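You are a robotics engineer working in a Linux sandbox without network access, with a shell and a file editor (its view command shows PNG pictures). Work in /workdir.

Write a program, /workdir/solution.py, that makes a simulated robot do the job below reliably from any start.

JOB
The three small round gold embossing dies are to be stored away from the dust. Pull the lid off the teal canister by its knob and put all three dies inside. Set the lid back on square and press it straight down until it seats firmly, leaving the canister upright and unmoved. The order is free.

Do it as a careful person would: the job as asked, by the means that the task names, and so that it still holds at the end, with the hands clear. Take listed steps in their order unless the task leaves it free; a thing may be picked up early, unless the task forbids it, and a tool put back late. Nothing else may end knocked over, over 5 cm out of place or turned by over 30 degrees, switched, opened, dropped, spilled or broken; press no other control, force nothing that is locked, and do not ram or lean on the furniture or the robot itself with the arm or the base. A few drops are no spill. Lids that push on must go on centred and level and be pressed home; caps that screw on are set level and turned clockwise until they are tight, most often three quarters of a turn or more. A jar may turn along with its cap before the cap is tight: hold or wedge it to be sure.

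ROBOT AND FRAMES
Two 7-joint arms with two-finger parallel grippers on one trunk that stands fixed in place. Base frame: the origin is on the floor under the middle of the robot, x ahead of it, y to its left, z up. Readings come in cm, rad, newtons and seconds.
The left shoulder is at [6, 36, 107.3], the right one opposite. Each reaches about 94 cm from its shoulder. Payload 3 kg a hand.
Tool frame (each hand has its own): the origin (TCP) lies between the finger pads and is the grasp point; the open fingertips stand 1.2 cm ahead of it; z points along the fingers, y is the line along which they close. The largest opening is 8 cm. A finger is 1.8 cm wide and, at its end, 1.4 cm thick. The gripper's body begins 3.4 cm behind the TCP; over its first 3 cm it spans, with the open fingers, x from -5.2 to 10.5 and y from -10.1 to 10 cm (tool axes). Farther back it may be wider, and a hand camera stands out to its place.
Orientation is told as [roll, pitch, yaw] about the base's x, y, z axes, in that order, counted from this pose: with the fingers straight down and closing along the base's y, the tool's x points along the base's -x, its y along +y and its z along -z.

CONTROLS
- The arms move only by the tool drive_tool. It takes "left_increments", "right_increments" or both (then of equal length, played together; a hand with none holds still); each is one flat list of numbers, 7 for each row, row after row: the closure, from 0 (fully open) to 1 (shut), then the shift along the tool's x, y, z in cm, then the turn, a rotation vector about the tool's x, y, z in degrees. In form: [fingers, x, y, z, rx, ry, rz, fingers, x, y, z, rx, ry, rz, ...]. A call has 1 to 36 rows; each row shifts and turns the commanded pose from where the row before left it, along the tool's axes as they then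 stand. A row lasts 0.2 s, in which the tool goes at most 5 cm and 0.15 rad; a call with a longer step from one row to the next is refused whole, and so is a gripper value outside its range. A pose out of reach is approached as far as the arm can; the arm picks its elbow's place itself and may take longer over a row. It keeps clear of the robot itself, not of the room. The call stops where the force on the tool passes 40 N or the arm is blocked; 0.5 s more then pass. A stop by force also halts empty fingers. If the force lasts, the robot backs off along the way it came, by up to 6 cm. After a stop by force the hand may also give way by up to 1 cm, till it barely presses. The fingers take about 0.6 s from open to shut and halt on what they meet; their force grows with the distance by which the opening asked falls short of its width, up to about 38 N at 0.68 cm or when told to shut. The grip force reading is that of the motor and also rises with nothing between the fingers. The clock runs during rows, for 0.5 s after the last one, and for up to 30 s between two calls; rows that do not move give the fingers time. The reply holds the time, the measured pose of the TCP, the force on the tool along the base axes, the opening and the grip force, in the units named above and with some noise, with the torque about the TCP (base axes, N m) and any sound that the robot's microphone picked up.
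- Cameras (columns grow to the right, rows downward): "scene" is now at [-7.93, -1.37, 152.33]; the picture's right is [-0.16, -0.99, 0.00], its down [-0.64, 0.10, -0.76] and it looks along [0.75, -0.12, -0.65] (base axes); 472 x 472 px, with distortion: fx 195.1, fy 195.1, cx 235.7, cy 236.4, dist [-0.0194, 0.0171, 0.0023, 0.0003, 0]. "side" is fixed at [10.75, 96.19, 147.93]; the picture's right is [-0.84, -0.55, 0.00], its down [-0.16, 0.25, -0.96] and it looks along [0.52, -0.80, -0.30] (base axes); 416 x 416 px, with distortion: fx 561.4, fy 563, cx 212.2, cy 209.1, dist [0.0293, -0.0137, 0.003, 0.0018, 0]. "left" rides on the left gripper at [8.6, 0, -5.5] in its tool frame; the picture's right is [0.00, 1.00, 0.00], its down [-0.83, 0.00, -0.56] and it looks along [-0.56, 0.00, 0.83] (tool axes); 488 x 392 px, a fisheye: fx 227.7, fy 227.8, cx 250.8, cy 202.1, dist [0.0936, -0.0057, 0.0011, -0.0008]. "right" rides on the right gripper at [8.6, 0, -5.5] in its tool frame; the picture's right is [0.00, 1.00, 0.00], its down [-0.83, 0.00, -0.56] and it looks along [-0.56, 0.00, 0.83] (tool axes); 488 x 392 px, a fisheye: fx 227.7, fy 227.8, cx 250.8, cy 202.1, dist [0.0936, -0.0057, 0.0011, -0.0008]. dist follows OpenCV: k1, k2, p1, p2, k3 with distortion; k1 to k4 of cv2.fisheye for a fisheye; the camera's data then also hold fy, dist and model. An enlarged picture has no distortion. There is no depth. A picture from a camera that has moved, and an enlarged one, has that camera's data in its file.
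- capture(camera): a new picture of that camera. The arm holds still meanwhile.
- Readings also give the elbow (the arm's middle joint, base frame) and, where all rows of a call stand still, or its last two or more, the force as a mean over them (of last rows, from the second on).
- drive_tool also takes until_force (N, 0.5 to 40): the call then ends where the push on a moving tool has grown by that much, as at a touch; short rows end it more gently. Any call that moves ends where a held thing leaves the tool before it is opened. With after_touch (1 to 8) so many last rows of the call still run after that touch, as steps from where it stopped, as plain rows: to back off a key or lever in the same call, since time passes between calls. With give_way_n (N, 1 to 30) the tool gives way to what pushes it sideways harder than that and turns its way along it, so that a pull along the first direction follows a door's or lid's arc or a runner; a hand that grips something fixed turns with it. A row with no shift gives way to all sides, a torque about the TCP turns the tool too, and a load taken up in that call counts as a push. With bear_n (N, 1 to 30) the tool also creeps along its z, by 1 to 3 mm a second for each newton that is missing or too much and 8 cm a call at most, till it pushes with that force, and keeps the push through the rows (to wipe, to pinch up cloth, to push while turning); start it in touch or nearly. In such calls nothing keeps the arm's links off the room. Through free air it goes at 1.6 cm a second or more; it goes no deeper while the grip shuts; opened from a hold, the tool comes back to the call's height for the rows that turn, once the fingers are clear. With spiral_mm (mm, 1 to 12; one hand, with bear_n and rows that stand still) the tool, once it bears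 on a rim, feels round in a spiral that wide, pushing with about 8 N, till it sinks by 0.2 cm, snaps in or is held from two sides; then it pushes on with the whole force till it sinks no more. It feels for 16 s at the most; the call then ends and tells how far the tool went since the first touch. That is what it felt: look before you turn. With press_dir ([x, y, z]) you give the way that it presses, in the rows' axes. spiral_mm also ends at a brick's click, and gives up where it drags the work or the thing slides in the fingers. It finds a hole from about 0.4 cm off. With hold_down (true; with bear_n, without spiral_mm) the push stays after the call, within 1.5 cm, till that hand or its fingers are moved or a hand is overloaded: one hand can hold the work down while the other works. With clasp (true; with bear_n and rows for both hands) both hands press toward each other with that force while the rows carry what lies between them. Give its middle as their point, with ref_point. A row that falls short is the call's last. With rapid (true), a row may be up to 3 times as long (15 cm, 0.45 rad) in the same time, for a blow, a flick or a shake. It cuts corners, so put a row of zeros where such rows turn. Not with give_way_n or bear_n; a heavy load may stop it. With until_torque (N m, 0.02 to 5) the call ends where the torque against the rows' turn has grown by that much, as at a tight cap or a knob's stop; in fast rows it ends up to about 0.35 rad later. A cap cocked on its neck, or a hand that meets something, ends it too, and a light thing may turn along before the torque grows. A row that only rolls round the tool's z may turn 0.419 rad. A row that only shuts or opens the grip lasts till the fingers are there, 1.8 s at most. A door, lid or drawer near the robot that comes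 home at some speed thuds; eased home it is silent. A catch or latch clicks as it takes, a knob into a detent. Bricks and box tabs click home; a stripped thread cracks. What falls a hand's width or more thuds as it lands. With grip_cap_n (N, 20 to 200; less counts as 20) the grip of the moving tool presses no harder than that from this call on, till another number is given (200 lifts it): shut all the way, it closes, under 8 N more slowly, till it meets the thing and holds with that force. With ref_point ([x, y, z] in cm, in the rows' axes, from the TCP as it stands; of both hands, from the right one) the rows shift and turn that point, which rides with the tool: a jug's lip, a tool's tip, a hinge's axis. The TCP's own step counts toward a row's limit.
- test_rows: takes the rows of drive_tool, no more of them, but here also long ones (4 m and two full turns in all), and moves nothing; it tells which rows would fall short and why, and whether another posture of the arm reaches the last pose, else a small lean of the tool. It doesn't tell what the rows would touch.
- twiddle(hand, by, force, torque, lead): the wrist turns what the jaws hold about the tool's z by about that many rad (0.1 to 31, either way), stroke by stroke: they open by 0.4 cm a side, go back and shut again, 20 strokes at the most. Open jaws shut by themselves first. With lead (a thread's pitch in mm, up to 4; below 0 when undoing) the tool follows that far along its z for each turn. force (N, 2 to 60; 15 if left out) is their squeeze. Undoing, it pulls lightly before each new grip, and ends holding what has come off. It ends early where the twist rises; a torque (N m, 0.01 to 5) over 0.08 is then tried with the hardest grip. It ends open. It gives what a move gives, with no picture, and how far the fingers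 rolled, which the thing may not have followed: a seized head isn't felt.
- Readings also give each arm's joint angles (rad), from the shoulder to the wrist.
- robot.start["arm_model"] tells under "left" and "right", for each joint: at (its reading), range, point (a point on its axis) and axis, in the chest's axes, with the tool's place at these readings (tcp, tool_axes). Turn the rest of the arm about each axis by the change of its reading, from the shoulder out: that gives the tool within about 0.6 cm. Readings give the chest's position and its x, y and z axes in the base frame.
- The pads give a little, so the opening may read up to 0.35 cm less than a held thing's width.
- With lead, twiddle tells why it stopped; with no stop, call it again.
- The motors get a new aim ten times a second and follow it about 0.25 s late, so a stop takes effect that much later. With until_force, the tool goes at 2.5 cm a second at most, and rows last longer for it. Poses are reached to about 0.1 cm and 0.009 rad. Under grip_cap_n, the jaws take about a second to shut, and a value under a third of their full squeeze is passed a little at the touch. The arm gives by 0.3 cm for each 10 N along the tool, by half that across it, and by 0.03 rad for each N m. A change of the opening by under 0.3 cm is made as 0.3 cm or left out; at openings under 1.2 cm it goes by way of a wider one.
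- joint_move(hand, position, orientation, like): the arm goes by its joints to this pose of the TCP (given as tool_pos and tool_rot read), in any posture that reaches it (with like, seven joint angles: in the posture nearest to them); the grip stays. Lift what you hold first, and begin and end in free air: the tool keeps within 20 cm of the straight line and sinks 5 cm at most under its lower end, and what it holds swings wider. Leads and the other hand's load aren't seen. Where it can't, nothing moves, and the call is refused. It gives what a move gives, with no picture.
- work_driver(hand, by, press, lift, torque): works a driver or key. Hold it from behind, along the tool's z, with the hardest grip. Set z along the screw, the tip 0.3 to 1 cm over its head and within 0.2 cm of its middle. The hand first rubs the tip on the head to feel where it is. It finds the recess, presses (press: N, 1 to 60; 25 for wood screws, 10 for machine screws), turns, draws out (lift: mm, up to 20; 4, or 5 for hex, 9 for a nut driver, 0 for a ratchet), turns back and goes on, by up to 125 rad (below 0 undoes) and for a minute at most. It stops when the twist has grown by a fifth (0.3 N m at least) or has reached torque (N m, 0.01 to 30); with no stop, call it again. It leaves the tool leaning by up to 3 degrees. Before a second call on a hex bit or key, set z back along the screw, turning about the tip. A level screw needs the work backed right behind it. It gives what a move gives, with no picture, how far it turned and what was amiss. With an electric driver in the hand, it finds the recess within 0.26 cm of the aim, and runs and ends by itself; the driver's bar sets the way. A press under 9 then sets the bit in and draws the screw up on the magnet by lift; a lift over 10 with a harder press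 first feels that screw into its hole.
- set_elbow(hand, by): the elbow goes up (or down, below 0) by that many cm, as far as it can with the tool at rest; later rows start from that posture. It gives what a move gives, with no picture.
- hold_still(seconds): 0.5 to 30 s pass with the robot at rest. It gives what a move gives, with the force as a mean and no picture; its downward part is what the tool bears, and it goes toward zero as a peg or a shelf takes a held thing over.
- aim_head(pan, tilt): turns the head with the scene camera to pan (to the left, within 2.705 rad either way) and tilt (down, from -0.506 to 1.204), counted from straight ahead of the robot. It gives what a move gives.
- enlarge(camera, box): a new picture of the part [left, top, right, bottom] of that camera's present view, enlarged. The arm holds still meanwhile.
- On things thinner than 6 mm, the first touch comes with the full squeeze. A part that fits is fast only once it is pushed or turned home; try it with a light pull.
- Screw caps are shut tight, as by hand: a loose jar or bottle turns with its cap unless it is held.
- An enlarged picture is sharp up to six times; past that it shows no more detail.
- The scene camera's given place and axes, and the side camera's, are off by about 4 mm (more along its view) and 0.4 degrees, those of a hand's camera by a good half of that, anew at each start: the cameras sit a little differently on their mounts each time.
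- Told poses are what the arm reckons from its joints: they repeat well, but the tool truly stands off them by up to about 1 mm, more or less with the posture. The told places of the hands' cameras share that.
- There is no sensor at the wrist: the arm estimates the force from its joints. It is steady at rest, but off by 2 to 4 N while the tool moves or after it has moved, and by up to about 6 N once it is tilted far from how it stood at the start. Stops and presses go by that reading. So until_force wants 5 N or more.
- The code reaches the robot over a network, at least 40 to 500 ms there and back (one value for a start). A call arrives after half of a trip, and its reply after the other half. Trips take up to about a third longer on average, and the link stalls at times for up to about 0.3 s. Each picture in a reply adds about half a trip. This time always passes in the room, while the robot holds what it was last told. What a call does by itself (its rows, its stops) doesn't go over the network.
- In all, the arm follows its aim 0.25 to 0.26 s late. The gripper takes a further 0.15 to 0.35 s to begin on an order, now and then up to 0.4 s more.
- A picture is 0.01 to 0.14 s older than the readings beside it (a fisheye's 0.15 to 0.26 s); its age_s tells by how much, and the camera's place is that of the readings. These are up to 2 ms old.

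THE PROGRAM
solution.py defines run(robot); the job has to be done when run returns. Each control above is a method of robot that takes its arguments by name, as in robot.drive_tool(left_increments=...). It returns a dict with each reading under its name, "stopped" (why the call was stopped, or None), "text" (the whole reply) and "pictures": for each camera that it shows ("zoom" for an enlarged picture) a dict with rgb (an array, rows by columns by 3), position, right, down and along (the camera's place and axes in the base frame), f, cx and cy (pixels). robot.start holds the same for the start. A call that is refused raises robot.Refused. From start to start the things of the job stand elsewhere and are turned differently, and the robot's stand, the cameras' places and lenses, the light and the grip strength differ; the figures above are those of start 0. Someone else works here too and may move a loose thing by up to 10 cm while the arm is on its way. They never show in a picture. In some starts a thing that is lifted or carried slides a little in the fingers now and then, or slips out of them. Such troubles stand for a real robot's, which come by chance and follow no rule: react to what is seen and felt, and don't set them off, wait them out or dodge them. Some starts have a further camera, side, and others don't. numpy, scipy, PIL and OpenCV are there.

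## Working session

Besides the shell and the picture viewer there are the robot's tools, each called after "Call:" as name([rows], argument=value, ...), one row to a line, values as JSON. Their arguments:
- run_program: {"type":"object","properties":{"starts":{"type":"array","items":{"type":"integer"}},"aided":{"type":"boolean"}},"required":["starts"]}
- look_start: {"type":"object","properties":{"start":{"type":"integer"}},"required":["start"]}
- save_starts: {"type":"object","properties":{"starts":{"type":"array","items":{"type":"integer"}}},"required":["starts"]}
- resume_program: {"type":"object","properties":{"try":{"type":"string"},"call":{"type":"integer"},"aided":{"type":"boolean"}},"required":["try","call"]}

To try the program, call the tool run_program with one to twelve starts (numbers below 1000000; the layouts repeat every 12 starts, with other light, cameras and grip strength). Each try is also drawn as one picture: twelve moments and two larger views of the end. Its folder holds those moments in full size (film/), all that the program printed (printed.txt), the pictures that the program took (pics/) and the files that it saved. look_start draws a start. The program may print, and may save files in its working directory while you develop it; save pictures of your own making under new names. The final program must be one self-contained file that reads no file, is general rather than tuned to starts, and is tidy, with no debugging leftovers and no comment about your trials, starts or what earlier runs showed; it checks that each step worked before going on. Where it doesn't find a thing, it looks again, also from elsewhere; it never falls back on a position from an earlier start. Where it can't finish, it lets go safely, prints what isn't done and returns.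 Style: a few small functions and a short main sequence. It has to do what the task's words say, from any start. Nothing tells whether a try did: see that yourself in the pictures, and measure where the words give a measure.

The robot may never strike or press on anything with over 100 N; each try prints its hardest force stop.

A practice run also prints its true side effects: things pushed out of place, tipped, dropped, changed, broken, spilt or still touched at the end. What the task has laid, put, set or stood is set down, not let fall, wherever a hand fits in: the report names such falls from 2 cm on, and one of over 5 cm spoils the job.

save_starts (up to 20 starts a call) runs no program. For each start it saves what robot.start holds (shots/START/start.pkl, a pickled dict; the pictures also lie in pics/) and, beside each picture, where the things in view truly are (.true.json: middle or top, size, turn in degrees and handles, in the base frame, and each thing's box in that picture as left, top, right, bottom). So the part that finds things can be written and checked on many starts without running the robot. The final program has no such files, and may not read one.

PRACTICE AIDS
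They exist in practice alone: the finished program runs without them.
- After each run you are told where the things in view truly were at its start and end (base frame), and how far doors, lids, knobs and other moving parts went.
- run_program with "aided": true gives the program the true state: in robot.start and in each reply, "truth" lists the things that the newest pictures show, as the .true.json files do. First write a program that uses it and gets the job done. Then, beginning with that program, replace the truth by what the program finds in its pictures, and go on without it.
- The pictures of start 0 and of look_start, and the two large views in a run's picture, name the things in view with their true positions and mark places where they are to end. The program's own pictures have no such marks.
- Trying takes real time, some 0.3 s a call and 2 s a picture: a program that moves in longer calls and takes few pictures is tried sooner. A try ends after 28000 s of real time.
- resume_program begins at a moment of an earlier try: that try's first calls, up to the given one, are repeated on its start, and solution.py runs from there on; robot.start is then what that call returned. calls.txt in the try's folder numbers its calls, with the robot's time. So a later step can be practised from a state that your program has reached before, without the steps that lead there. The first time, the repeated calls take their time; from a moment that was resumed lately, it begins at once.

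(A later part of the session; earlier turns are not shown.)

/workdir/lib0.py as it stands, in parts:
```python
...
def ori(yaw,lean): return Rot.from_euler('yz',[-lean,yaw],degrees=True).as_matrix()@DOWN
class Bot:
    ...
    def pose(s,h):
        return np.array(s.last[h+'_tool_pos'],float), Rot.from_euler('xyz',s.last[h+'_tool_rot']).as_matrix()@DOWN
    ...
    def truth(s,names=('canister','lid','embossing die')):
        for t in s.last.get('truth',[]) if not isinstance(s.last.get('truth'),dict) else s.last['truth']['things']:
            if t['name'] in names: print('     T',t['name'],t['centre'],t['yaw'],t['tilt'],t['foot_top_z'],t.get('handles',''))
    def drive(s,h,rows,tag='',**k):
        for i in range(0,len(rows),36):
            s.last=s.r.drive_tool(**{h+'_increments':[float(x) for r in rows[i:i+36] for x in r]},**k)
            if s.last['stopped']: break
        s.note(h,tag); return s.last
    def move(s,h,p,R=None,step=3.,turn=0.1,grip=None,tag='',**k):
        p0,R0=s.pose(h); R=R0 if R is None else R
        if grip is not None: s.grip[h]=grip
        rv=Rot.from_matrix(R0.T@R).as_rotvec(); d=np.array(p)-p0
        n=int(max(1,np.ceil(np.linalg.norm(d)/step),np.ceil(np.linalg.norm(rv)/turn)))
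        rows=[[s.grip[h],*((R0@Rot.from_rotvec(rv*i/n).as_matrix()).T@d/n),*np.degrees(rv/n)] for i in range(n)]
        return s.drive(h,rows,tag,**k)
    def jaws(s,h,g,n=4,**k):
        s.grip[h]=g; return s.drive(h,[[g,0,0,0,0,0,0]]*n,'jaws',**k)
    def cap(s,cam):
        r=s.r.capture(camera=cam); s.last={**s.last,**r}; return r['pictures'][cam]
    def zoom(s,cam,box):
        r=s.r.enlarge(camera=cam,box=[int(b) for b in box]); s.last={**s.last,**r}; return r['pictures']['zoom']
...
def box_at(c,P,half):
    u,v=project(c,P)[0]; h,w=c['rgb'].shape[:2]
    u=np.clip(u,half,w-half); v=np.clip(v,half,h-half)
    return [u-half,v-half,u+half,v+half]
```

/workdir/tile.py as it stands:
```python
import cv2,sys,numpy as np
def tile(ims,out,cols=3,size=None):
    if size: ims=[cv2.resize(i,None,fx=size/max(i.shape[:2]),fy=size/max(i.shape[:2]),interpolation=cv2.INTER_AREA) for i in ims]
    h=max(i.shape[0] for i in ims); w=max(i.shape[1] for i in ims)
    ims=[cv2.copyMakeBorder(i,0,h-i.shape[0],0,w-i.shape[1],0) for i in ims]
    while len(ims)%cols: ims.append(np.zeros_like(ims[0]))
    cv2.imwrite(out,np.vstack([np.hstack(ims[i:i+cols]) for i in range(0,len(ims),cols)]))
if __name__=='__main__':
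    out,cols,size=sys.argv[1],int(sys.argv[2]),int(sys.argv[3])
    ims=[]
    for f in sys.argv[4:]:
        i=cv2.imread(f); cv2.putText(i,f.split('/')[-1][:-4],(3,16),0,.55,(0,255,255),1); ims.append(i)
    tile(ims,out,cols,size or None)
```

Call:
resume_program(try="002_start1", call=28, aided=true)

```text
start 1: the program ran to its end; ended at 105 s after 76 calls; force stops 0; side effects: none; picture: runs/003_start1/film.png
truly, at the start (base frame, cm): canister middle [72.2, -6.8, 97.3], turned -90.0 degrees; embossing die middle [66.6, 9.0, 91.3], turned 174.0 degrees; embossing die middle [58.1, -17.6, 91.3], turned -106.0 degrees; embossing die middle [55.1, 3.4, 91.3], turned -151.0 degrees; lid middle [71.3, -6.8, 104.8], turned -90.0 degrees; gift card board middle [66.0, 28.0, 91.0], turned -95.0 degrees; gift card board middle [66.0, 28.0, 90.7], turned -90.0 degrees; gift card board middle [66.0, 27.7, 90.4], turned -87.0 degrees; gift card board middle [66.0, 27.8, 90.1], turned -86.0 degrees; hot embosser lever middle [88.4, -7.2, 119.3], turned to -0.0 degrees (shut 0.0, open 90.0)
truly, at the end (base frame, cm): canister middle [71.9, -6.9, 97.3], turned -88.0 degrees; embossing die middle [73.7, -8.0, 92.4], turned -167.0 degrees; embossing die middle [58.1, -17.6, 91.3], turned -106.0 degrees; embossing die middle [69.8, -6.2, 91.9], turned -146.0 degrees; lid middle [71.1, -6.9, 104.8], turned -90.0 degrees; hot embosser lever middle [88.4, -7.2, 119.3], turned to -0.0 degrees (shut 0.0, open 90.0); hot embosser ram middle [88.0, -2.0, 102.6], slid to -0.0 (shut -0.2, open 4.1); hot embosser switch middle [82.7, -23.0, 93.2], turned to -0.0 degrees (shut 0.0, open 48.0); gift card board middle [66.0, 28.0, 91.0], turned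 -95.0 degrees; gift card board middle [66.0, 28.0, 90.7], turned -90.0 degrees; gift card board middle [66.0, 27.7, 90.4], turned -87.0 degrees; gift card board middle [66.0, 27.8, 90.1], turned -86.0 degrees; blank tag middle [58.0, -32.0, 90.4], turned -92.0 degrees; blank tag middle [58.0, -32.0, 90.1], turned -87.0 degrees; blank tag middle [58.0, -38.8, 90.4], turned -91.0 degrees; blank tag middle [58.0, -38.8, 90.1], turned -92.0 degrees
truly, parts that move: hot embosser lever turns from 0 (shut) to 90 (open) degrees: -0 at the start, -0 to -0 on the way, -0 at the end; hot embosser ram slides from -2 (shut) to 41 (open) mm: -0 at the start, -0 to -0 on the way, -0 at the end; hot embosser switch turns from 0 (shut) to 48 (open) degrees: -0 at the start, -0 to -0 on the way, -0 at the end; top grey drawer cabinet drawer slides from 0 (shut) to 315 (open) mm: 0 at the start, 0 to 0 on the way, 0 at the end; tag punch ram slides from -2 (shut) to 23 (open) mm: -0 at the start, -0 to -0 on the way, -0 at the end; tag punch lever turns from 0 (shut) to 70 (open) degrees: -0 at the start, -0 to -0 on the way, -0 at the end; top blue drawer cabinet drawer slides from 0 (shut) to 315 (open) mm: 0 at the start, 0 to 0 on the way, 0 at the end
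4, 108.19] r=[0.4, -7.5, -0.1] F=[-0.8, 1.2, 2.1] T=[-0.15, 0.13, -0.06] w=1.91 g=39.2 q4=1.461 stop=None
     T canister [71.9, -6.9, 97.3] -89.0 7 [90.0, 104.6] 
     T lid [71.1, -6.8, 106.2] -90.0 7 [103.3, 109.0] [[70.9, -6.8, 107.9]]
[down] t=95.0 right p=[70.91, -6.89, 107.96] r=[0.1, -6.9, -0.1] F=[-0.2, 0.5, 5.3] T=[-0.14, 0.2, 0.08] w=1.91 g=39.4 q4=1.45 stop=None
     T canister [71.8, -7.0, 97.3] -89.0 7 [89.9, 104.7] 
     T lid [71.0, -6.9, 106.0] -90.0 5 [103.4, 108.6] [[70.9, -6.9, 107.7]]
[down] t=96.0 right p=[70.99, -6.73, 107.22] r=[0.2, -7.5, -0.1] F=[-1.3, 0.2, 2.4] T=[0.01, -0.13, 0.09] w=1.91 g=38.7 q4=1.47 stop=None
     T canister [71.9, -6.9, 97.3] -89.0 7 [90.0, 104.6] 
     T lid [71.1, -6.8, 105.3] -90.0 3 [102.7, 107.9] [[71.0, -6.8, 107.0]]
[down] t=97.0 right p=[71.03, -6.83, 107.21] r=[0.3, -7.2, 0.4] F=[-1.4, 1.7, 3.0] T=[0.04, -0.2, 0.04] w=1.91 g=39.2 q4=1.464 stop=None
     T canister [71.8, -6.9, 97.3] -89.0 7 [89.9, 104.6] 
     T lid [71.1, -6.9, 105.2] -89.0 3 [102.7, 107.8] [[71.1, -6.8, 107.0]]
[down] t=98.1 right p=[70.95, -6.78, 106.92] r=[0.1, -7.5, 0.1] F=[-2.5, -0.1, 4.9] T=[0.17, -0.05, 0.01] w=1.91 g=38.8 q4=1.477 stop=None
     T canister [71.9, -6.9, 97.3] -89.0 6 [90.0, 104.6] 
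     T lid [71.1, -6.9, 105.0] -90.0 5 [102.1, 107.8] [[71.0, -6.8, 106.7]]
[down] t=99.1 right p=[71.04, -6.79, 106.77] r=[0.2, -7.0, -0.2] F=[-5.3, 0.4, 11.3] T=[0.1, -0.09, 0.1] w=1.91 g=39.4 q4=1.464 stop=None
     ['heard: snap']
     T canister [72.0, -6.9, 97.3] -89.0 6 [90.0, 104.6] 
     T lid [71.2, -6.8, 104.8] -90.0 6 [102.0, 107.6] [[71.0, -6.8, 106.6]]
[down] t=100.2 right p=[71.03, -6.78, 106.75] r=[0.0, -7.4, -0.2] F=[-10.1, -1.3, 21.8] T=[-0.02, 0.07, 0.04] w=1.91 g=39.1 q4=1.47 stop=None
     T canister [72.0, -6.9, 97.3] -88.0 6 [90.0, 104.6] 
     T lid [71.2, -6.8, 104.8] -90.0 6 [102.0, 107.6] [[71.0, -6.8, 106.6]]
[jaws] t=103.0 right p=[71.06, -6.79, 106.72] r=[0.1, -7.4, -0.2] F=[-1.4, 0.1, 0.2] T=[-0.02, -0.09, -0.1] w=4.81 g=0.0 q4=1.475 stop=None
[] t=104.5 right p=[70.09, -6.88, 115.39] r=[-0.5, -7.0, -0.1] F=[-0.7, -0.4, -1.0] T=[0.05, -0.18, 0.03] w=4.81 g=0.0 q4=1.318 stop=None
     T canister [71.9, -6.9, 97.3] -88.0 7 [89.9, 104.6] 
     T embossing die [73.7, -8.0, 92.4] -167.0 132 [89.6, 95.2] 
     T embossing die [58.1, -17.6, 91.3] -106.0 0 [90.0, 92.6] 
     T embossing die [69.8, -6.2, 91.9] -146.0 7 [90.3, 93.5] 
     T lid [71.1, -6.9, 104.8] -90.0 7 [101.9, 107.6] [[70.9, -6.9, 106.5]]
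```

```bash
cd /workdir; cut -c1-220 runs/003_start1/printed.txt | grep -v "T embossing die \[58" | head -75; python3 tile.py v/a.png 4 400 $(ls runs/003_start1/pics/*zoom.png | tail -11)
```

```text
[] t=25.9 right p=[69.95, -6.75, 115.9] r=[0.1, -7.2, 0.0] F=[-0.2, 1.1, -0.9] T=[-0.15, 0.12, -0.03] w=1.91 g=39.0 q4=1.318 stop=None
[] t=28.9 right p=[57.9, -37.99, 116.19] r=[0.1, -7.3, 0.0] F=[-0.5, 1.3, -0.2] T=[-0.06, 0.12, -0.17] w=1.91 g=39.0 q4=2.101 stop=None
[look] t=32.5 left p=[70.12, -6.73, 113.98] r=[0.0, -6.9, 0.1] F=[0.5, 0.8, 0.0] T=[-0.12, 0.1, 0.05] w=8.0 g=0.0 q4=0.73 stop=None
[] t=35.7 left p=[55.08, 3.38, 114.93] r=[0.2, -0.2, 0.0] F=[0.5, -0.7, -1.0] T=[0.09, 0.09, 0.11] w=4.0 g=0.1 q4=1.761 stop=None
[] t=37.4 left p=[55.22, 3.36, 99.95] r=[-0.2, -0.1, 0.0] F=[-0.3, 1.0, 1.8] T=[-0.2, -0.13, 0.08] w=4.0 g=0.0 q4=2.005 stop=None
[] t=39.5 left p=[55.0, 3.34, 92.6] r=[-0.2, -0.1, 0.0] F=[0.6, 0.5, 1.7] T=[-0.07, 0.01, 0.28] w=4.0 g=0.1 q4=2.065 stop=None
[jaws] t=41.4 left p=[55.01, 3.32, 92.62] r=[-0.3, -0.1, 0.0] F=[1.0, 0.3, 1.7] T=[-0.11, 0.06, 0.26] w=1.13 g=39.1 q4=2.065 stop=None
[] t=44.2 left p=[55.21, 3.39, 111.98] r=[0.2, 0.3, -0.1] F=[-0.7, 0.1, -2.6] T=[-0.04, -0.14, 0.15] w=1.13 g=39.1 q4=1.813 stop=None
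     T canister [72.2, -6.8, 97.3] -90.0 7 [90.0, 104.6] 
     T embossing die [66.6, 9.0, 91.3] 174.0 0 [90.0, 92.6] 
     T embossing die [55.2, 3.4, 110.7] -150.0 1 [109.4, 112.0] 
     T lid [58.1, -38.0, 114.2] -90.0 7 [111.3, 117.1] [[57.9, -38.0, 115.9]]
[] t=46.5 left p=[70.36, -6.9, 111.99] r=[0.1, -7.3, 0.0] F=[-0.3, 0.5, -0.8] T=[-0.08, -0.03, 0.16] w=1.13 g=39.0 q4=0.831 stop=None
[in] t=51.6 left p=[71.77, -6.73, 101.22] r=[0.1, -7.3, 0.0] F=[-0.4, -0.3, 0.9] T=[-0.03, 0.05, 0.12] w=1.13 g=39.3 q4=1.054 stop=None
     T canister [72.2, -6.8, 97.3] -90.0 7 [90.0, 104.6] 
     T embossing die [66.6, 9.0, 91.3] 174.0 0 [90.0, 92.6] 
     T embossing die [72.0, -6.7, 99.9] -150.0 7 [98.3, 101.6] 
     T lid [58.1, -38.0, 114.2] -90.0 7 [111.3, 117.0] [[57.9, -38.0, 115.9]]
[jaws] t=54.0 left p=[71.77, -6.74, 101.2] r=[0.0, -6.8, 0.0] F=[-0.1, 0.4, 0.2] T=[-0.08, 0.0, 0.11] w=3.22 g=0.1 q4=1.04 stop=None
[] t=55.7 left p=[70.04, -6.74, 113.91] r=[-0.1, -7.2, 0.0] F=[0.3, 0.1, -0.4] T=[0.0, 0.01, 0.12] w=3.22 g=0.0 q4=0.773 stop=None
     T canister [72.2, -6.8, 97.3] -90.0 7 [90.0, 104.6] 
     T embossing die [66.6, 9.0, 91.3] 174.0 0 [90.0, 92.6] 
     T embossing die [70.1, -6.4, 92.0] -154.0 7 [90.3, 93.6] 
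     T lid [58.1, -38.0, 114.2] -90.0 7 [111.3, 117.1] [[57.9, -38.0, 115.9]]
[] t=57.0 left p=[70.38, -6.72, 114.12] r=[-0.2, -5.7, 0.0] F=[-0.6, -0.3, 0.0] T=[0.0, -0.16, 0.13] w=3.22 g=0.1 q4=0.548 stop=None
     ['left hand out of reach, approached as far as the arm can: row 1 (row 1: the arm is stretched; short by 0.8 cm and 0.052 rad)']
[] t=59.3 left p=[66.57, 9.04, 115.0] r=[0.2, 0.2, -0.1] F=[0.8, -0.9, 0.2] T=[0.12, 0.05, 0.15] w=4.03 g=0.1 q4=1.407 stop=None
[] t=62.1 left p=[66.6, 8.89, 100.11] r=[-0.1, 0.0, -60.0] F=[0.7, 1.0, 2.5] T=[0.0, 0.15, 0.11] w=4.03 g=0.0 q4=1.681 stop=None
[] t=64.4 left p=[66.51, 9.01, 92.61] r=[-0.1, 0.0, -59.8] F=[0.8, 1.2, 1.8] T=[-0.12, 0.08, -0.04] w=4.03 g=0.0 q4=1.745 stop=None
[jaws] t=66.4 left p=[66.51, 9.01, 92.62] r=[-0.2, 0.0, -59.8] F=[0.3, 0.9, 2.2] T=[-0.12, 0.15, -0.03] w=1.13 g=39.3 q4=1.745 stop=None
[] t=69.2 left p=[66.61, 8.99, 111.99] r=[0.0, -0.1, -59.9] F=[1.0, 1.4, -2.0] T=[-0.14, 0.1, 0.14] w=1.13 g=38.8 q4=1.487 stop=None
     T canister [72.2, -6.8, 97.3] -90.0 7 [90.0, 104.6] 
     T embossing die [66.6, 8.9, 110.7] 174.0 1 [109.4, 112.1] 
     T embossing die [70.1, -6.4, 92.0] -154.0 7 [90.3, 93.6] 
     T lid [58.2, -38.0, 114.2] -90.0 7 [111.3, 117.0] [[57.9, -38.0, 115.9]]
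[] t=72.5 left p=[70.29, -6.74, 111.84] r=[0.1, -7.3, -0.3] F=[0.7, 1.4, -0.5] T=[-0.19, 0.06, 0.08] w=1.13 g=39.4 q4=0.86 stop=None
[in] t=77.5 left p=[71.77, -6.9, 101.36] r=[0.1, -7.3, 0.2] F=[-1.2, -0.2, -0.6] T=[-0.14, -0.2, 0.12] w=1.13 g=38.9 q4=1.04 stop=None
     T canister [72.2, -6.8, 97.3] -90.0 7 [90.0, 104.6] 
     T embossing die [72.0, -6.9, 100.1] -126.0 8 [98.4, 101.8] 
     T embossing die [70.1, -6.4, 92.0] -154.0 7 [90.3, 93.6] 
     T lid [58.2, -38.0, 114.2] -90.0 7 [111.3, 117.0] [[58.0, -38.0, 115.9]]
[jaws] t=79.7 left p=[71.77, -6.91, 101.36] r=[0.1, -7.3, 0.1] F=[-0.7, 0.2, 0.7] T=[-0.14, -0.19, 0.1] w=3.22 g=0.1 q4=1.04 stop=None
[] t=81.3 left p=[70.19, -6.75, 113.84] r=[0.0, -6.9, 0.2] F=[1.5, -0.2, -0.8] T=[0.11, 0.09, 0.15] w=3.22 g=0.0 q4=0.731 stop=None
     T canister [71.9, -6.8, 97.3] -89.0 7 [89.9, 104.6] 
     T embossing die [73.5, -8.1, 92.4] -168.0 132 [89.6, 95.3] 
     T embossing die [69.7, -6.1, 91.9] -146.0 7 [90.3, 93.5] 
     T lid [58.1, -38.0, 114.2] -90.0 7 [111.3, 117.0] [[57.9, -38.0, 115.9]]
[] t=83.2 left p=[70.35, -6.71, 114.07] r=[-0.1, -5.9, 0.2] F=[-0.9, -0.1, 0.4] T=[-0.02, -0.2, -0.01] w=3.22 g=0.0 q4=0.6 stop=None
     ['left hand out of reach, approached as far as the arm can: row 1 (row 1: the arm is stretched; short by 0.9 cm and 0.07 rad)']
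[] t=86.8 left p=[55.06, 25.09, 120.07] r=[-0.2, 0.0, -0.3] F=[1.4, -1.2, -0.7] T=[0.18, -0.01, 0.12] w=3.22 g=0.2 q4=1.95 stop=None
[] t=89.8 right p=[70.07, -6.76, 114.62] r=[-0.1, -7.2, -0.1] F=[-0.6, -0.3, -0.5] T=[0.18, 0.02, -0.02] w=1.91 g=39.1 q4=1.342 stop=None
     T canister [71.9, -6.8, 97.3] -89.0 7 [89.9, 104.6] 
     T embossing die [73.5, -8.1, 92.4] -168.0 132 [89.6, 95.3] 
     T embossing die [69.7, -6.1, 91.9] -146.0 7 [90.3, 93.5] 
     T lid [70.3, -6.7, 112.6] -90.0 7 [109.7, 115.4] [[70.1, -6.7, 114.3]]
[] t=91.0 right p=[70.75, -6.78, 109.21] r=[-0.1, -7.1, -0.1] F=[-0.2, 0.4, 1.0] T=[-0.02, 0.01, -0.02] w=1.91 g=38.9 q4=1.435 stop=None
[down] t=91.9 right p=[70.77, -6.86, 108.87] r=[0.4, -7.1, 0.4] F=[-2.0, 0.7, 0.6] T=[-0.13, 0.04, -0.05] w=1.91 g=38.8 q4=1.449 stop=None
     T canister [71.9, -6.8, 97.3] -89.0 7 [89.9, 104.6] 
     T lid [71.0, -6.9, 106.8] -90.0 7 [103.9, 109.7] [[70.8, -6.9, 108.5]]
[down] t=92.9 right p=[70.87, -6.82, 108.43] r=[-0.1, -7.1, -0.1] F=[-0.7, 0.0, 1.0] T=[0.19, -0.03, 0.04] w=1.91 g=38.9 q4=1.445 stop=None
     T canister [71.9, -6.8, 97.3] -89.0 7 [89.9, 104.6] 
     T lid [71.1, -6.8, 106.4] -90.0 7 [103.6, 109.3] [[70.9, -6.8, 108.2]]
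[down] t=93.9 right p=[70.87, -6.74, 108.19] r=[0.4, -7.5, -0.1] F=[-0.8, 1.2, 2.1] T=[-0.15, 0.13, -0.06] w=1.91 g=39.2 q4=1.461 stop=None
     T canister [71.9, -6.9, 97.3] -89.0 7 [90.0, 104.6] 
     T lid [71.1, -6.8, 106.2] -90.0 7 [103.3, 109.0] [[70.9, -6.8, 107.9]]
[down] t=95.0 right p=[70.91, -6.89, 107.96] r=[0.1, -6.9, -0.1] F=[-0.2, 0.5, 5.3] T=[-0.14, 0.2, 0.08] w=1.91 g=39.4 q4=1.45 stop=None
     T canister [71.8, -7.0, 97.3] -89.0 7 [89.9, 104.7] 
     T lid [71.0, -6.9, 106.0] -90.0 5 [103.4, 108.6] [[70.9, -6.9, 107.7]]
[down] t=96.0 right p=[70.99, -6.73, 107.22] r=[0.2, -7.5, -0.1] F=[-1.3, 0.2, 2.4] T=[0.01, -0.13, 0.09] w=1.91 g=38.7 q4=1.47 stop=None
     T canister [71.9, -6.9, 97.3] -89.0 7 [90.0, 104.6] 
     T lid [71.1, -6.8, 105.3] -90.0 3 [102.7, 107.9] [[71.0, -6.8, 107.0]]
[down] t=97.0 right p=[71.03, -6.83, 107.21] r=[0.3, -7.2, 0.4] F=[-1.4, 1.7, 3.0] T=[0.04, -0.2, 0.04] w=1.91 g=39.2 q4=1.464 stop=None
     T canister [71.8, -6.9, 97.3] -89.0 7 [89.9, 104.6] 
     T lid [71.1, -6.9, 105.2] -89.0 3 [102.7, 107.8] [[71.1, -6.8, 107.0]]
[down] t=98.1 right p=[70.95, -6.78, 106.92] r=[0.1, -7.5, 0.1] F=[-2.5, -0.1, 4.9] T=[0.17, -0.05, 0.01] w=1.91 g=38.8 q4=1.477 stop=None
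```

View /workdir/v/a.png

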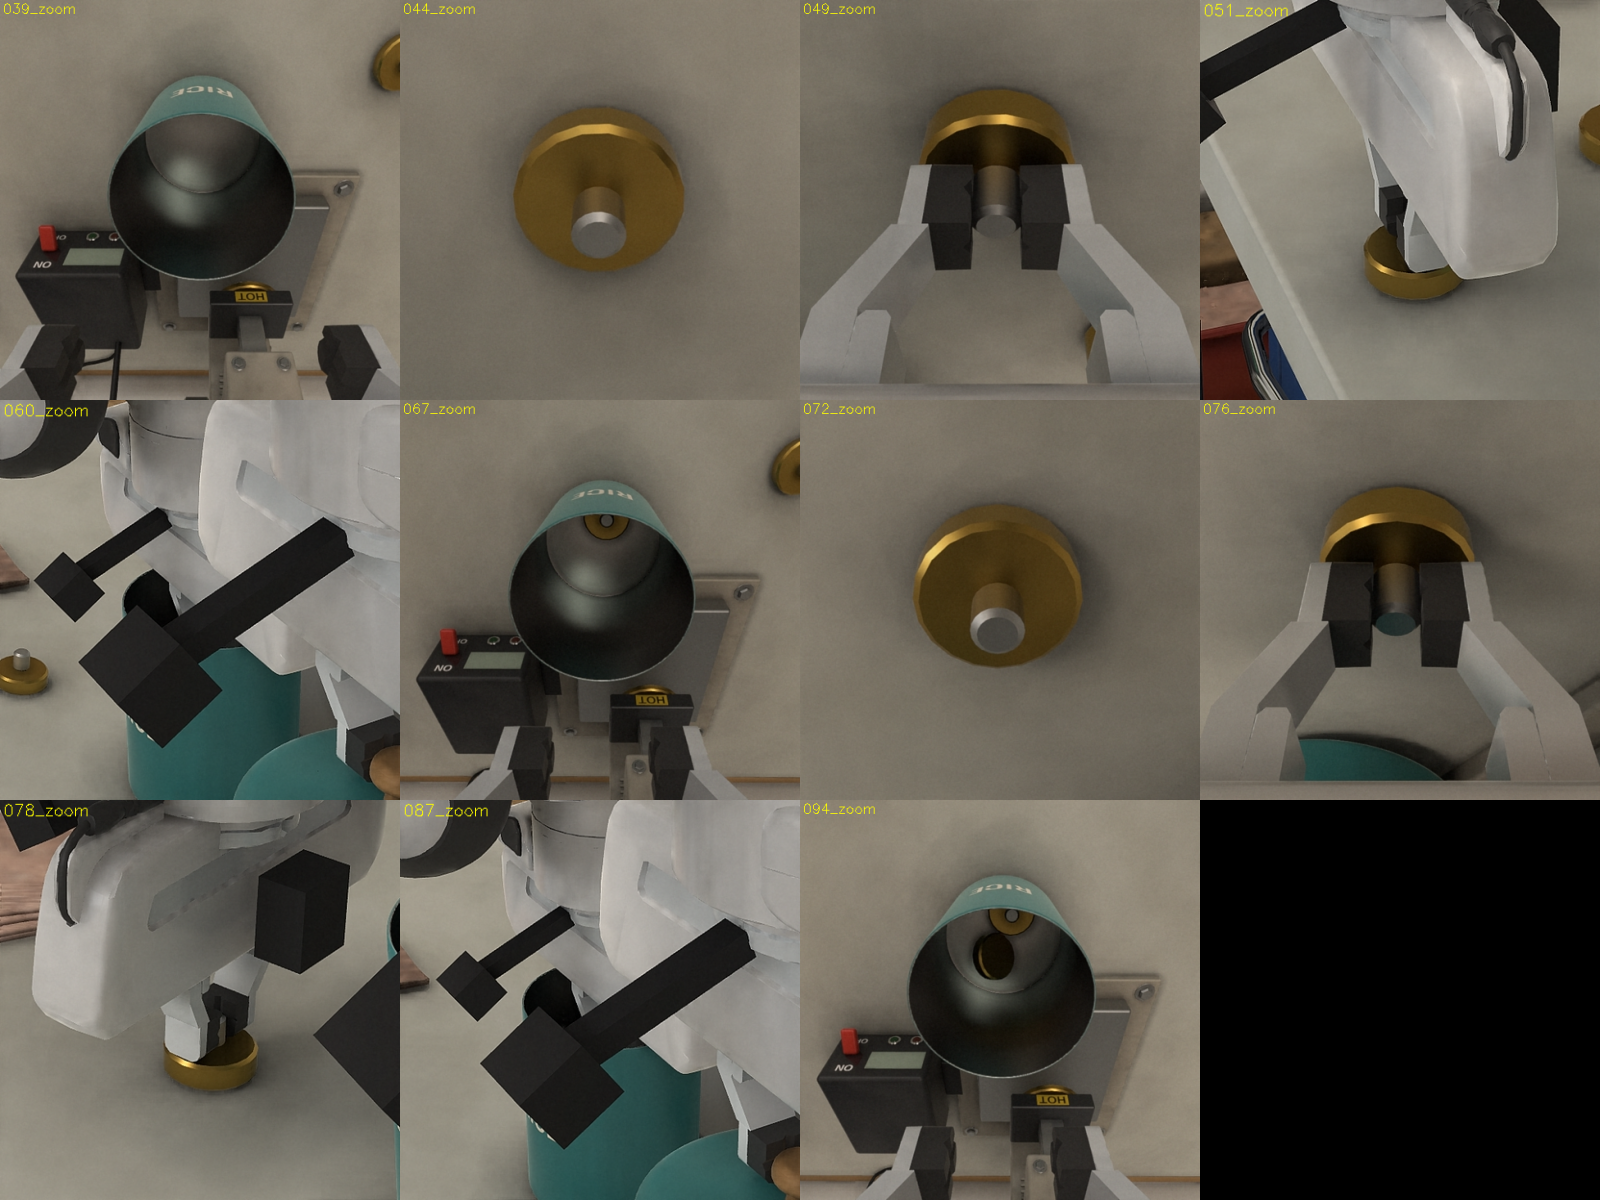

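```bash
cd /workdir; cat lib0.py > solution.py; cat >> solution.py <<'E'
def rows_to(b,h,p,R,n):
    p0,R0=b.pose(h); rv=Rot.from_matrix(R0.T@R).as_rotvec(); d=np.array(p)-p0
    return [float(x) for i in range(n) for x in [b.grip[h],*((R0@Rot.from_rotvec(rv*i/n).as_matrix()).T@d/n),*np.degrees(rv/n)]]
def both(b,pl,pr,R,n):
    b.last=b.r.drive_tool(left_increments=rows_to(b,'left',pl,R,n),right_increments=rows_to(b,'right',pr,R,n))
def run(robot):
    b=Bot(robot); D={}
    def keep(name,c): D[name]=dict(c,truth=b.last['truth'],reading={k:v for k,v in b.last.items() if k not in('pictures','truth','arm_model')}); return c
    both(b,[55,26,126],[55,-26,126],ori(0,8),9)
    keep('l0',b.cap('left')); keep('r0',b.cap('right'))
    both(b,[55,18,126],[55,-18,126],ori(0,8),4)
    keep('l1',b.cap('left')); keep('r1',b.cap('right'))
    T=D['l1']['truth']+D['r1']['truth']
    k=np.array([t for t in T if t['name']=='lid'][0]['handles'][0])
    both(b,[45,40,126],[55,-18,126],ori(0,8),7)
    ax=-ori(0,7)[:,2]
    R=ori(0,7 if k[0]<73 else 15 if k[0]<78 else 22)
    h='right'
    b.move(h,k+ax*11+[-3,0,0],R,tag='above',grip=.45)
    c=keep('c0',b.cap(h)); keep('z0',b.zoom(h,box_at(c,k-ax*5,105))); b.truth(('lid','canister'))
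    k=np.array([t for t in b.last['truth'] if t['name']=='lid'][0]['handles'][0])
    b.move(h,k+ax*3,R); b.move(h,k+ax*.3,R,step=1,until_force=8)
    b.jaws(h,1.); p0,R0=b.pose(h); up=R0.T@ax
    for i in range(3):
        b.drive(h,[[1,*(up*.15),0,0,0]]+[[1,0,0,0,0,0,0]]*2,'pull')
    b.drive(h,[[1,*(up*.95),0,0,0]]*5,'lift')
    c=keep('c1',b.cap(h)); keep('z1',b.zoom(h,[90,20,410,340])); b.truth(('lid','canister'))
    b.drive(h,[[1,*(up*-.9),0,0,0]]*5,'down')
    for i in range(10):
        r=b.drive(h,[[1,*(up*-.15),0,0,0]]+[[1,0,0,0,0,0,0]]*2,'push')
        if 'snap' in r['text'] or r['stopped']: break
    b.jaws(h,.45); b.move(h,k+ax*11+[-3,0,0],R)
    keep('z2',b.zoom(h,box_at(D['c0'],k-ax*5,105))); b.truth(('lid','canister'))
    pickle.dump(D,open('data.pkl','wb'))
E
```

```text
(no output)
```

Call:
run_program(starts=[24,25,26,27,28,29,30,31,32,33,34,35], aided=true)

```text
start 24: the program ran to its end; ended at 41 s after 29 calls; force stops 0; side effects: none; picture: runs/004_start24/film.png
truly, at the start (base frame, cm): canister middle [82.2, -1.8, 97.3], turned -90.0 degrees; embossing die middle [87.5, 20.9, 91.3], turned -124.0 degrees; embossing die middle [68.6, -6.1, 91.3], turned 124.0 degrees; embossing die middle [74.9, 16.5, 91.3], turned 125.0 degrees; lid middle [81.3, -1.8, 104.8], turned -90.0 degrees; blank tag middle [68.0, -27.0, 90.4], turned -92.0 degrees; blank tag middle [68.0, -27.0, 90.1], turned -87.0 degrees; blank tag middle [68.0, -33.8, 90.4], turned -91.0 degrees; blank tag middle [68.0, -33.8, 90.1], turned -92.0 degrees
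truly, at the end (base frame, cm): canister middle [82.1, -1.8, 97.3], turned -90.0 degrees; embossing die middle [87.5, 20.9, 91.3], turned -124.0 degrees; embossing die middle [68.6, -6.1, 91.3], turned 124.0 degrees; embossing die middle [74.9, 16.5, 91.3], turned 125.0 degrees; lid middle [81.3, -1.8, 104.8], turned -90.0 degrees; hot embosser lever middle [98.4, -2.2, 119.3], turned to -0.0 degrees (shut 0.0, open 90.0); hot embosser ram middle [98.0, 3.0, 102.6], slid to -0.0 (shut -0.2, open 4.1); hot embosser switch middle [92.7, -18.0, 93.2], turned to -0.0 degrees (shut 0.0, open 48.0); blank tag middle [68.0, -27.0, 90.4], turned -92.0 degrees; blank tag middle [68.0, -27.0, 90.1], turned -87.0 degrees; blank tag middle [68.0, -33.8, 90.4], turned -91.0 degrees; blank tag middle [68.0, -33.8, 90.1], turned -92.0 degrees; gift card board middle [76.0, 33.0, 91.0], turned -95.0 degrees; gift card board middle [76.0, 32.7, 90.4], turned -87.0 degrees; gift card board middle [76.0, 33.0, 90.7], turned -90.0 degrees; gift card board middle [76.0, 32.8, 90.1], turned -86.0 degrees
truly, parts that move: hot embosser lever turns from 0 (shut) to 90 (open) degrees: -0 at the start, -0 to -0 on the way, -0 at the end; hot embosser ram slides from -2 (shut) to 41 (open) mm: -0 at the start, -0 to -0 on the way, -0 at the end; hot embosser switch turns from 0 (shut) to 48 (open) degrees: -0 at the start, -0 to -0 on the way, -0 at the end; top grey drawer cabinet drawer slides from 0 (shut) to 315 (open) mm: 0 at the start, 0 to 0 on the way, 0 at the end
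89, 109.37] r=[-0.2, -21.8, 0.0] F=[-0.2, 0.5, -1.2] T=[0.04, -0.12, -0.16] w=4.4 g=0.0 q4=0.995 stop=None
[] t=15.8 right p=[81.08, -1.83, 106.77] r=[-0.2, -21.8, 0.0] F=[-0.3, -0.1, 0.3] T=[0.19, 0.04, -0.07] w=4.4 g=0.0 q4=1.025 stop=None
[jaws] t=18.0 right p=[81.05, -1.8, 106.82] r=[0.2, -21.8, -0.2] F=[0.4, 1.1, 0.1] T=[0.18, 0.09, -0.09] w=2.0 g=26.1 q4=1.031 stop=None
[pull] t=19.5 right p=[81.04, -1.81, 106.98] r=[0.2, -21.8, -0.2] F=[0.4, 0.1, -1.8] T=[0.2, -0.04, -0.05] w=2.0 g=25.9 q4=1.028 stop=None
     ['heard: pop']
[pull] t=20.9 right p=[81.07, -1.83, 107.12] r=[0.2, -21.8, -0.2] F=[0.0, 0.5, -1.0] T=[0.18, -0.03, -0.05] w=2.0 g=26.3 q4=1.025 stop=None
[pull] t=22.3 right p=[81.06, -1.86, 107.27] r=[0.2, -21.8, -0.2] F=[0.3, 0.3, -1.8] T=[0.17, -0.08, -0.14] w=2.0 g=26.2 q4=1.021 stop=None
[lift] t=24.2 right p=[80.43, -1.82, 111.97] r=[0.2, -21.8, -0.2] F=[0.2, 0.2, -1.5] T=[0.15, -0.16, -0.14] w=2.0 g=25.7 q4=0.941 stop=None
     T canister [82.2, -1.8, 97.3] -90.0 7 [90.0, 104.6] 
     T lid [80.7, -1.8, 110.0] -90.0 7 [107.1, 112.8] [[80.5, -1.8, 111.7]]
[down] t=27.0 right p=[80.97, -1.84, 107.6] r=[0.2, -21.8, -0.2] F=[-0.6, -0.1, 0.5] T=[0.28, -0.24, -0.19] w=2.0 g=26.1 q4=1.021 stop=None
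[push] t=28.4 right p=[80.97, -1.82, 107.37] r=[0.2, -21.8, -0.2] F=[0.3, 0.5, -0.4] T=[0.13, -0.11, -0.23] w=2.0 g=26.0 q4=1.025 stop=None
[push] t=29.9 right p=[80.99, -1.81, 107.26] r=[0.2, -21.8, -0.2] F=[-0.5, 0.0, 0.4] T=[0.18, -0.21, -0.28] w=2.0 g=26.3 q4=1.026 stop=None
[push] t=31.3 right p=[80.99, -1.8, 107.09] r=[0.2, -21.8, -0.2] F=[-0.5, -1.3, 0.3] T=[0.29, -0.24, -0.24] w=2.0 g=26.3 q4=1.03 stop=None
[push] t=32.7 right p=[81.01, -1.8, 106.95] r=[0.2, -21.8, -0.2] F=[-0.5, -1.1, 0.1] T=[0.23, -0.24, -0.17] w=2.0 g=26.0 q4=1.031 stop=None
[push] t=34.1 right p=[81.0, -1.79, 106.93] r=[0.2, -21.8, -0.2] F=[-0.5, -0.7, 2.2] T=[0.19, -0.29, -0.18] w=2.0 g=26.3 q4=1.033 stop=None
[push] t=35.6 right p=[81.02, -1.81, 106.83] r=[0.2, -21.8, -0.2] F=[-2.6, -1.5, 4.9] T=[0.08, -0.28, -0.14] w=2.0 g=25.9 q4=1.03 stop=None
     ['heard: snap']
[jaws] t=38.4 right p=[81.01, -1.81, 106.83] r=[0.2, -21.8, -0.2] F=[-0.8, -0.8, 0.6] T=[0.11, -0.29, -0.14] w=4.4 g=0.2 q4=1.031 stop=None
[] t=40.1 right p=[76.8, -1.79, 117.12] r=[-0.1, -22.1, 0.3] F=[0.6, 0.0, -1.5] T=[0.01, -0.16, -0.15] w=4.4 g=0.0 q4=1.082 stop=None
     T canister [82.1, -1.8, 97.3] -90.0 7 [90.0, 104.6] 
     T lid [81.3, -1.8, 104.8] -90.0 7 [101.9, 107.6] [[81.1, -1.8, 106.5]]

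start 25: the program ran to its end; ended at 42 s after 33 calls; force stops 0; side effects: canister/cap on the floor; picture: runs/004_start25/film.png
truly, at the start (base frame, cm): canister middle [72.2, -6.8, 97.3], turned -90.0 degrees; embossing die middle [66.6, 9.0, 91.3], turned 174.0 degrees; embossing die middle [58.1, -17.6, 91.3], turned -106.0 degrees; embossing die middle [55.1, 3.4, 91.3], turned -151.0 degrees; lid middle [71.3, -6.8, 104.8], turned -90.0 degrees; gift card board middle [66.0, 28.0, 91.0], turned -95.0 degrees; gift card board middle [66.0, 28.0, 90.7], turned -90.0 degrees; gift card board middle [66.0, 27.7, 90.4], turned -87.0 degrees; gift card board middle [66.0, 27.8, 90.1], turned -86.0 degrees; hot embosser lever middle [88.4, -7.2, 119.3], turned to -0.0 degrees (shut 0.0, open 90.0)
truly, at the end (base frame, cm): canister middle [72.2, -6.8, 97.3], turned -90.0 degrees; embossing die middle [66.6, 9.0, 91.3], turned 174.0 degrees; embossing die middle [58.1, -17.6, 91.3], turned -106.0 degrees; embossing die middle [55.1, 3.4, 91.3], turned -151.0 degrees; hot embosser lever middle [88.4, -7.2, 119.3], turned to -0.0 degrees (shut 0.0, open 90.0); hot embosser ram middle [88.0, -2.0, 102.6], slid to -0.0 (shut -0.2, open 4.1); hot embosser switch middle [82.7, -23.0, 93.2], turned to -0.0 degrees (shut 0.0, open 48.0); blank tag middle [58.0, -32.0, 90.4], turned -92.0 degrees; blank tag middle [58.0, -32.0, 90.1], turned -87.0 degrees; gift card board middle [66.0, 28.0, 91.0], turned -95.0 degrees; gift card board middle [66.0, 28.0, 90.7], turned -90.0 degrees; blank tag middle [58.0, -38.8, 90.4], turned -91.0 degrees; blank tag middle [58.0, -38.8, 90.1], turned -92.0 degrees; gift card board middle [66.0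, 27.7, 90.4], turned -87.0 degrees; gift card board middle [66.0, 27.8, 90.1], turned -86.0 degrees
truly, parts that move: hot embosser lever turns from 0 (shut) to 90 (open) degrees: -0 at the start, -0 to -0 on the way, -0 at the end; hot embosser switch turns from 0 (shut) to 48 (open) degrees: -0 at the start, -0 to -0 on the way, -0 at the end; hot embosser ram slides from -2 (shut) to 41 (open) mm: -0 at the start, -0 to -0 on the way, -0 at the end; top grey drawer cabinet drawer slides from 0 (shut) to 315 (open) mm: 0 at the start, 0 to 0 on the way, 0 at the end
 r=[0.1, -6.9, -0.1] F=[1.5, 1.3, -1.2] T=[0.04, 0.2, 0.13] w=1.9 g=41.8 q4=1.461 stop=None
[pull] t=19.8 right p=[71.03, -6.79, 107.13] r=[0.1, -6.9, -0.1] F=[1.5, 0.5, -1.4] T=[0.09, 0.13, 0.11] w=1.9 g=41.5 q4=1.457 stop=None
[lift] t=21.8 right p=[70.45, -6.77, 111.9] r=[0.1, -6.9, -0.1] F=[0.9, 0.9, -1.7] T=[-0.1, 0.18, 0.04] w=0.0 g=32.1 q4=1.389 stop=stopped in row 5 (right hand): the held thing left the tool; the commanded pose is now the measured one
     ['stopped in row 5 (right hand): the held thing left the tool; the commanded pose is now the measured one']
     T canister [72.2, -6.8, 97.3] -90.0 7 [90.0, 104.6] 
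[down] t=24.2 right p=[70.97, -6.77, 107.46] r=[0.1, -6.9, -0.1] F=[0.6, 0.9, -1.3] T=[-0.06, 0.07, 0.22] w=0.0 g=31.9 q4=1.454 stop=None
     ['heard: thud']
[push] t=25.6 right p=[70.96, -6.77, 107.34] r=[0.1, -6.9, -0.1] F=[1.4, 0.5, -1.8] T=[-0.02, 0.22, 0.23] w=0.0 g=31.9 q4=1.456 stop=None
[push] t=26.9 right p=[71.08, -6.76, 107.12] r=[0.1, -6.9, -0.1] F=[0.0, 1.4, -2.3] T=[-0.12, -0.02, 0.09] w=0.0 g=32.0 q4=1.456 stop=None
[push] t=28.2 right p=[71.08, -6.76, 107.01] r=[0.1, -6.8, -0.1] F=[0.8, 1.9, -1.6] T=[-0.14, 0.07, -0.01] w=0.0 g=32.3 q4=1.457 stop=None
[push] t=29.6 right p=[71.07, -6.76, 106.86] r=[0.1, -6.8, -0.1] F=[1.9, 1.3, -2.0] T=[-0.09, 0.17, 0.14] w=0.0 g=32.5 q4=1.459 stop=None
[push] t=31.0 right p=[71.09, -6.77, 106.67] r=[0.1, -6.8, -0.1] F=[1.9, 0.0, -1.8] T=[0.01, 0.28, 0.26] w=0.0 g=32.3 q4=1.463 stop=None
[push] t=32.3 right p=[71.06, -6.76, 106.57] r=[0.1, -6.8, -0.1] F=[2.3, 0.3, -2.5] T=[0.06, 0.32, 0.18] w=0.0 g=32.1 q4=1.464 stop=None
[push] t=33.7 right p=[71.05, -6.79, 106.39] r=[0.1, -6.8, -0.1] F=[2.1, 0.6, -1.9] T=[-0.04, 0.23, 0.05] w=0.0 g=31.7 q4=1.468 stop=None
[push] t=35.0 right p=[71.12, -6.75, 106.25] r=[0.1, -6.9, -0.1] F=[2.5, 0.7, -1.8] T=[-0.07, 0.22, 0.15] w=0.0 g=31.8 q4=1.468 stop=None
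[push] t=36.4 right p=[71.13, -6.76, 106.11] r=[0.1, -6.8, -0.1] F=[2.5, 0.4, -2.4] T=[0.02, 0.22, 0.08] w=0.0 g=32.2 q4=1.47 stop=None
[push] t=37.7 right p=[71.23, -6.77, 105.98] r=[0.1, -6.8, -0.1] F=[1.5, -0.3, -1.8] T=[0.03, 0.15, 0.14] w=0.0 g=31.7 q4=1.468 stop=None
[jaws] t=39.9 right p=[71.23, -6.77, 105.99] r=[0.1, -6.9, -0.1] F=[1.5, -0.3, -1.6] T=[0.03, 0.15, 0.13] w=4.4 g=0.0 q4=1.468 stop=None
[] t=41.6 right p=[66.72, -6.77, 117.39] r=[0.1, -6.8, -0.1] F=[1.4, 0.9, -1.7] T=[-0.03, 0.16, 0.19] w=4.4 g=0.1 q4=1.435 stop=None
     T canister [72.2, -6.8, 97.3] -90.0 7 [90.0, 104.6]

start 26: the program ran to its end; ended at 34 s after 29 calls; force stops 0; side effects: none; picture: runs/004_start26/film.png
truly, at the start (base frame, cm): canister middle [72.2, -11.8, 97.3], turned -90.0 degrees; embossing die middle [74.0, 2.4, 91.3], turned -179.0 degrees; embossing die middle [60.6, -19.3, 91.3], turned -66.0 degrees; embossing die middle [57.2, -1.2, 91.3], turned 160.0 degrees; lid middle [71.3, -11.8, 104.8], turned -90.0 degrees; gift card board middle [66.0, 23.0, 91.0], turned -95.0 degrees; gift card board middle [66.0, 23.0, 90.7], turned -90.0 degrees; gift card board middle [66.0, 22.7, 90.4], turned -87.0 degrees; gift card board middle [66.0, 22.8, 90.1], turned -86.0 degrees
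truly, at the end (base frame, cm): canister middle [72.2, -11.8, 97.3], turned -90.0 degrees; embossing die middle [74.0, 2.4, 91.3], turned -179.0 degrees; embossing die middle [60.6, -19.3, 91.3], turned -66.0 degrees; embossing die middle [57.2, -1.2, 91.3], turned 160.0 degrees; lid middle [71.3, -11.8, 104.8], turned -90.0 degrees; hot embosser lever middle [88.4, -12.2, 119.3], turned to -0.0 degrees (shut 0.0, open 90.0); hot embosser ram middle [88.0, -7.0, 102.6], slid to -0.0 (shut -0.2, open 4.1); hot embosser switch middle [82.7, -28.0, 93.2], turned to -0.0 degrees (shut 0.0, open 48.0); blank tag middle [58.0, -37.0, 90.4], turned -92.0 degrees; blank tag middle [58.0, -37.0, 90.1], turned -87.0 degrees; blank tag middle [58.0, -43.8, 90.4], turned -91.0 degrees; blank tag middle [58.0, -43.8, 90.1], turned -92.0 degrees; gift card board middle [66.0, 23.0, 91.0], turned -95.0 degrees; gift card board middle [66.0, 22.7, 90.4], turned -87.0 degrees; gift card board middle [66.0, 23.0, 90.7], turned -90.0 degrees; gift card board middle [66.0, 22.8, 90.1], turned -86.0 degrees
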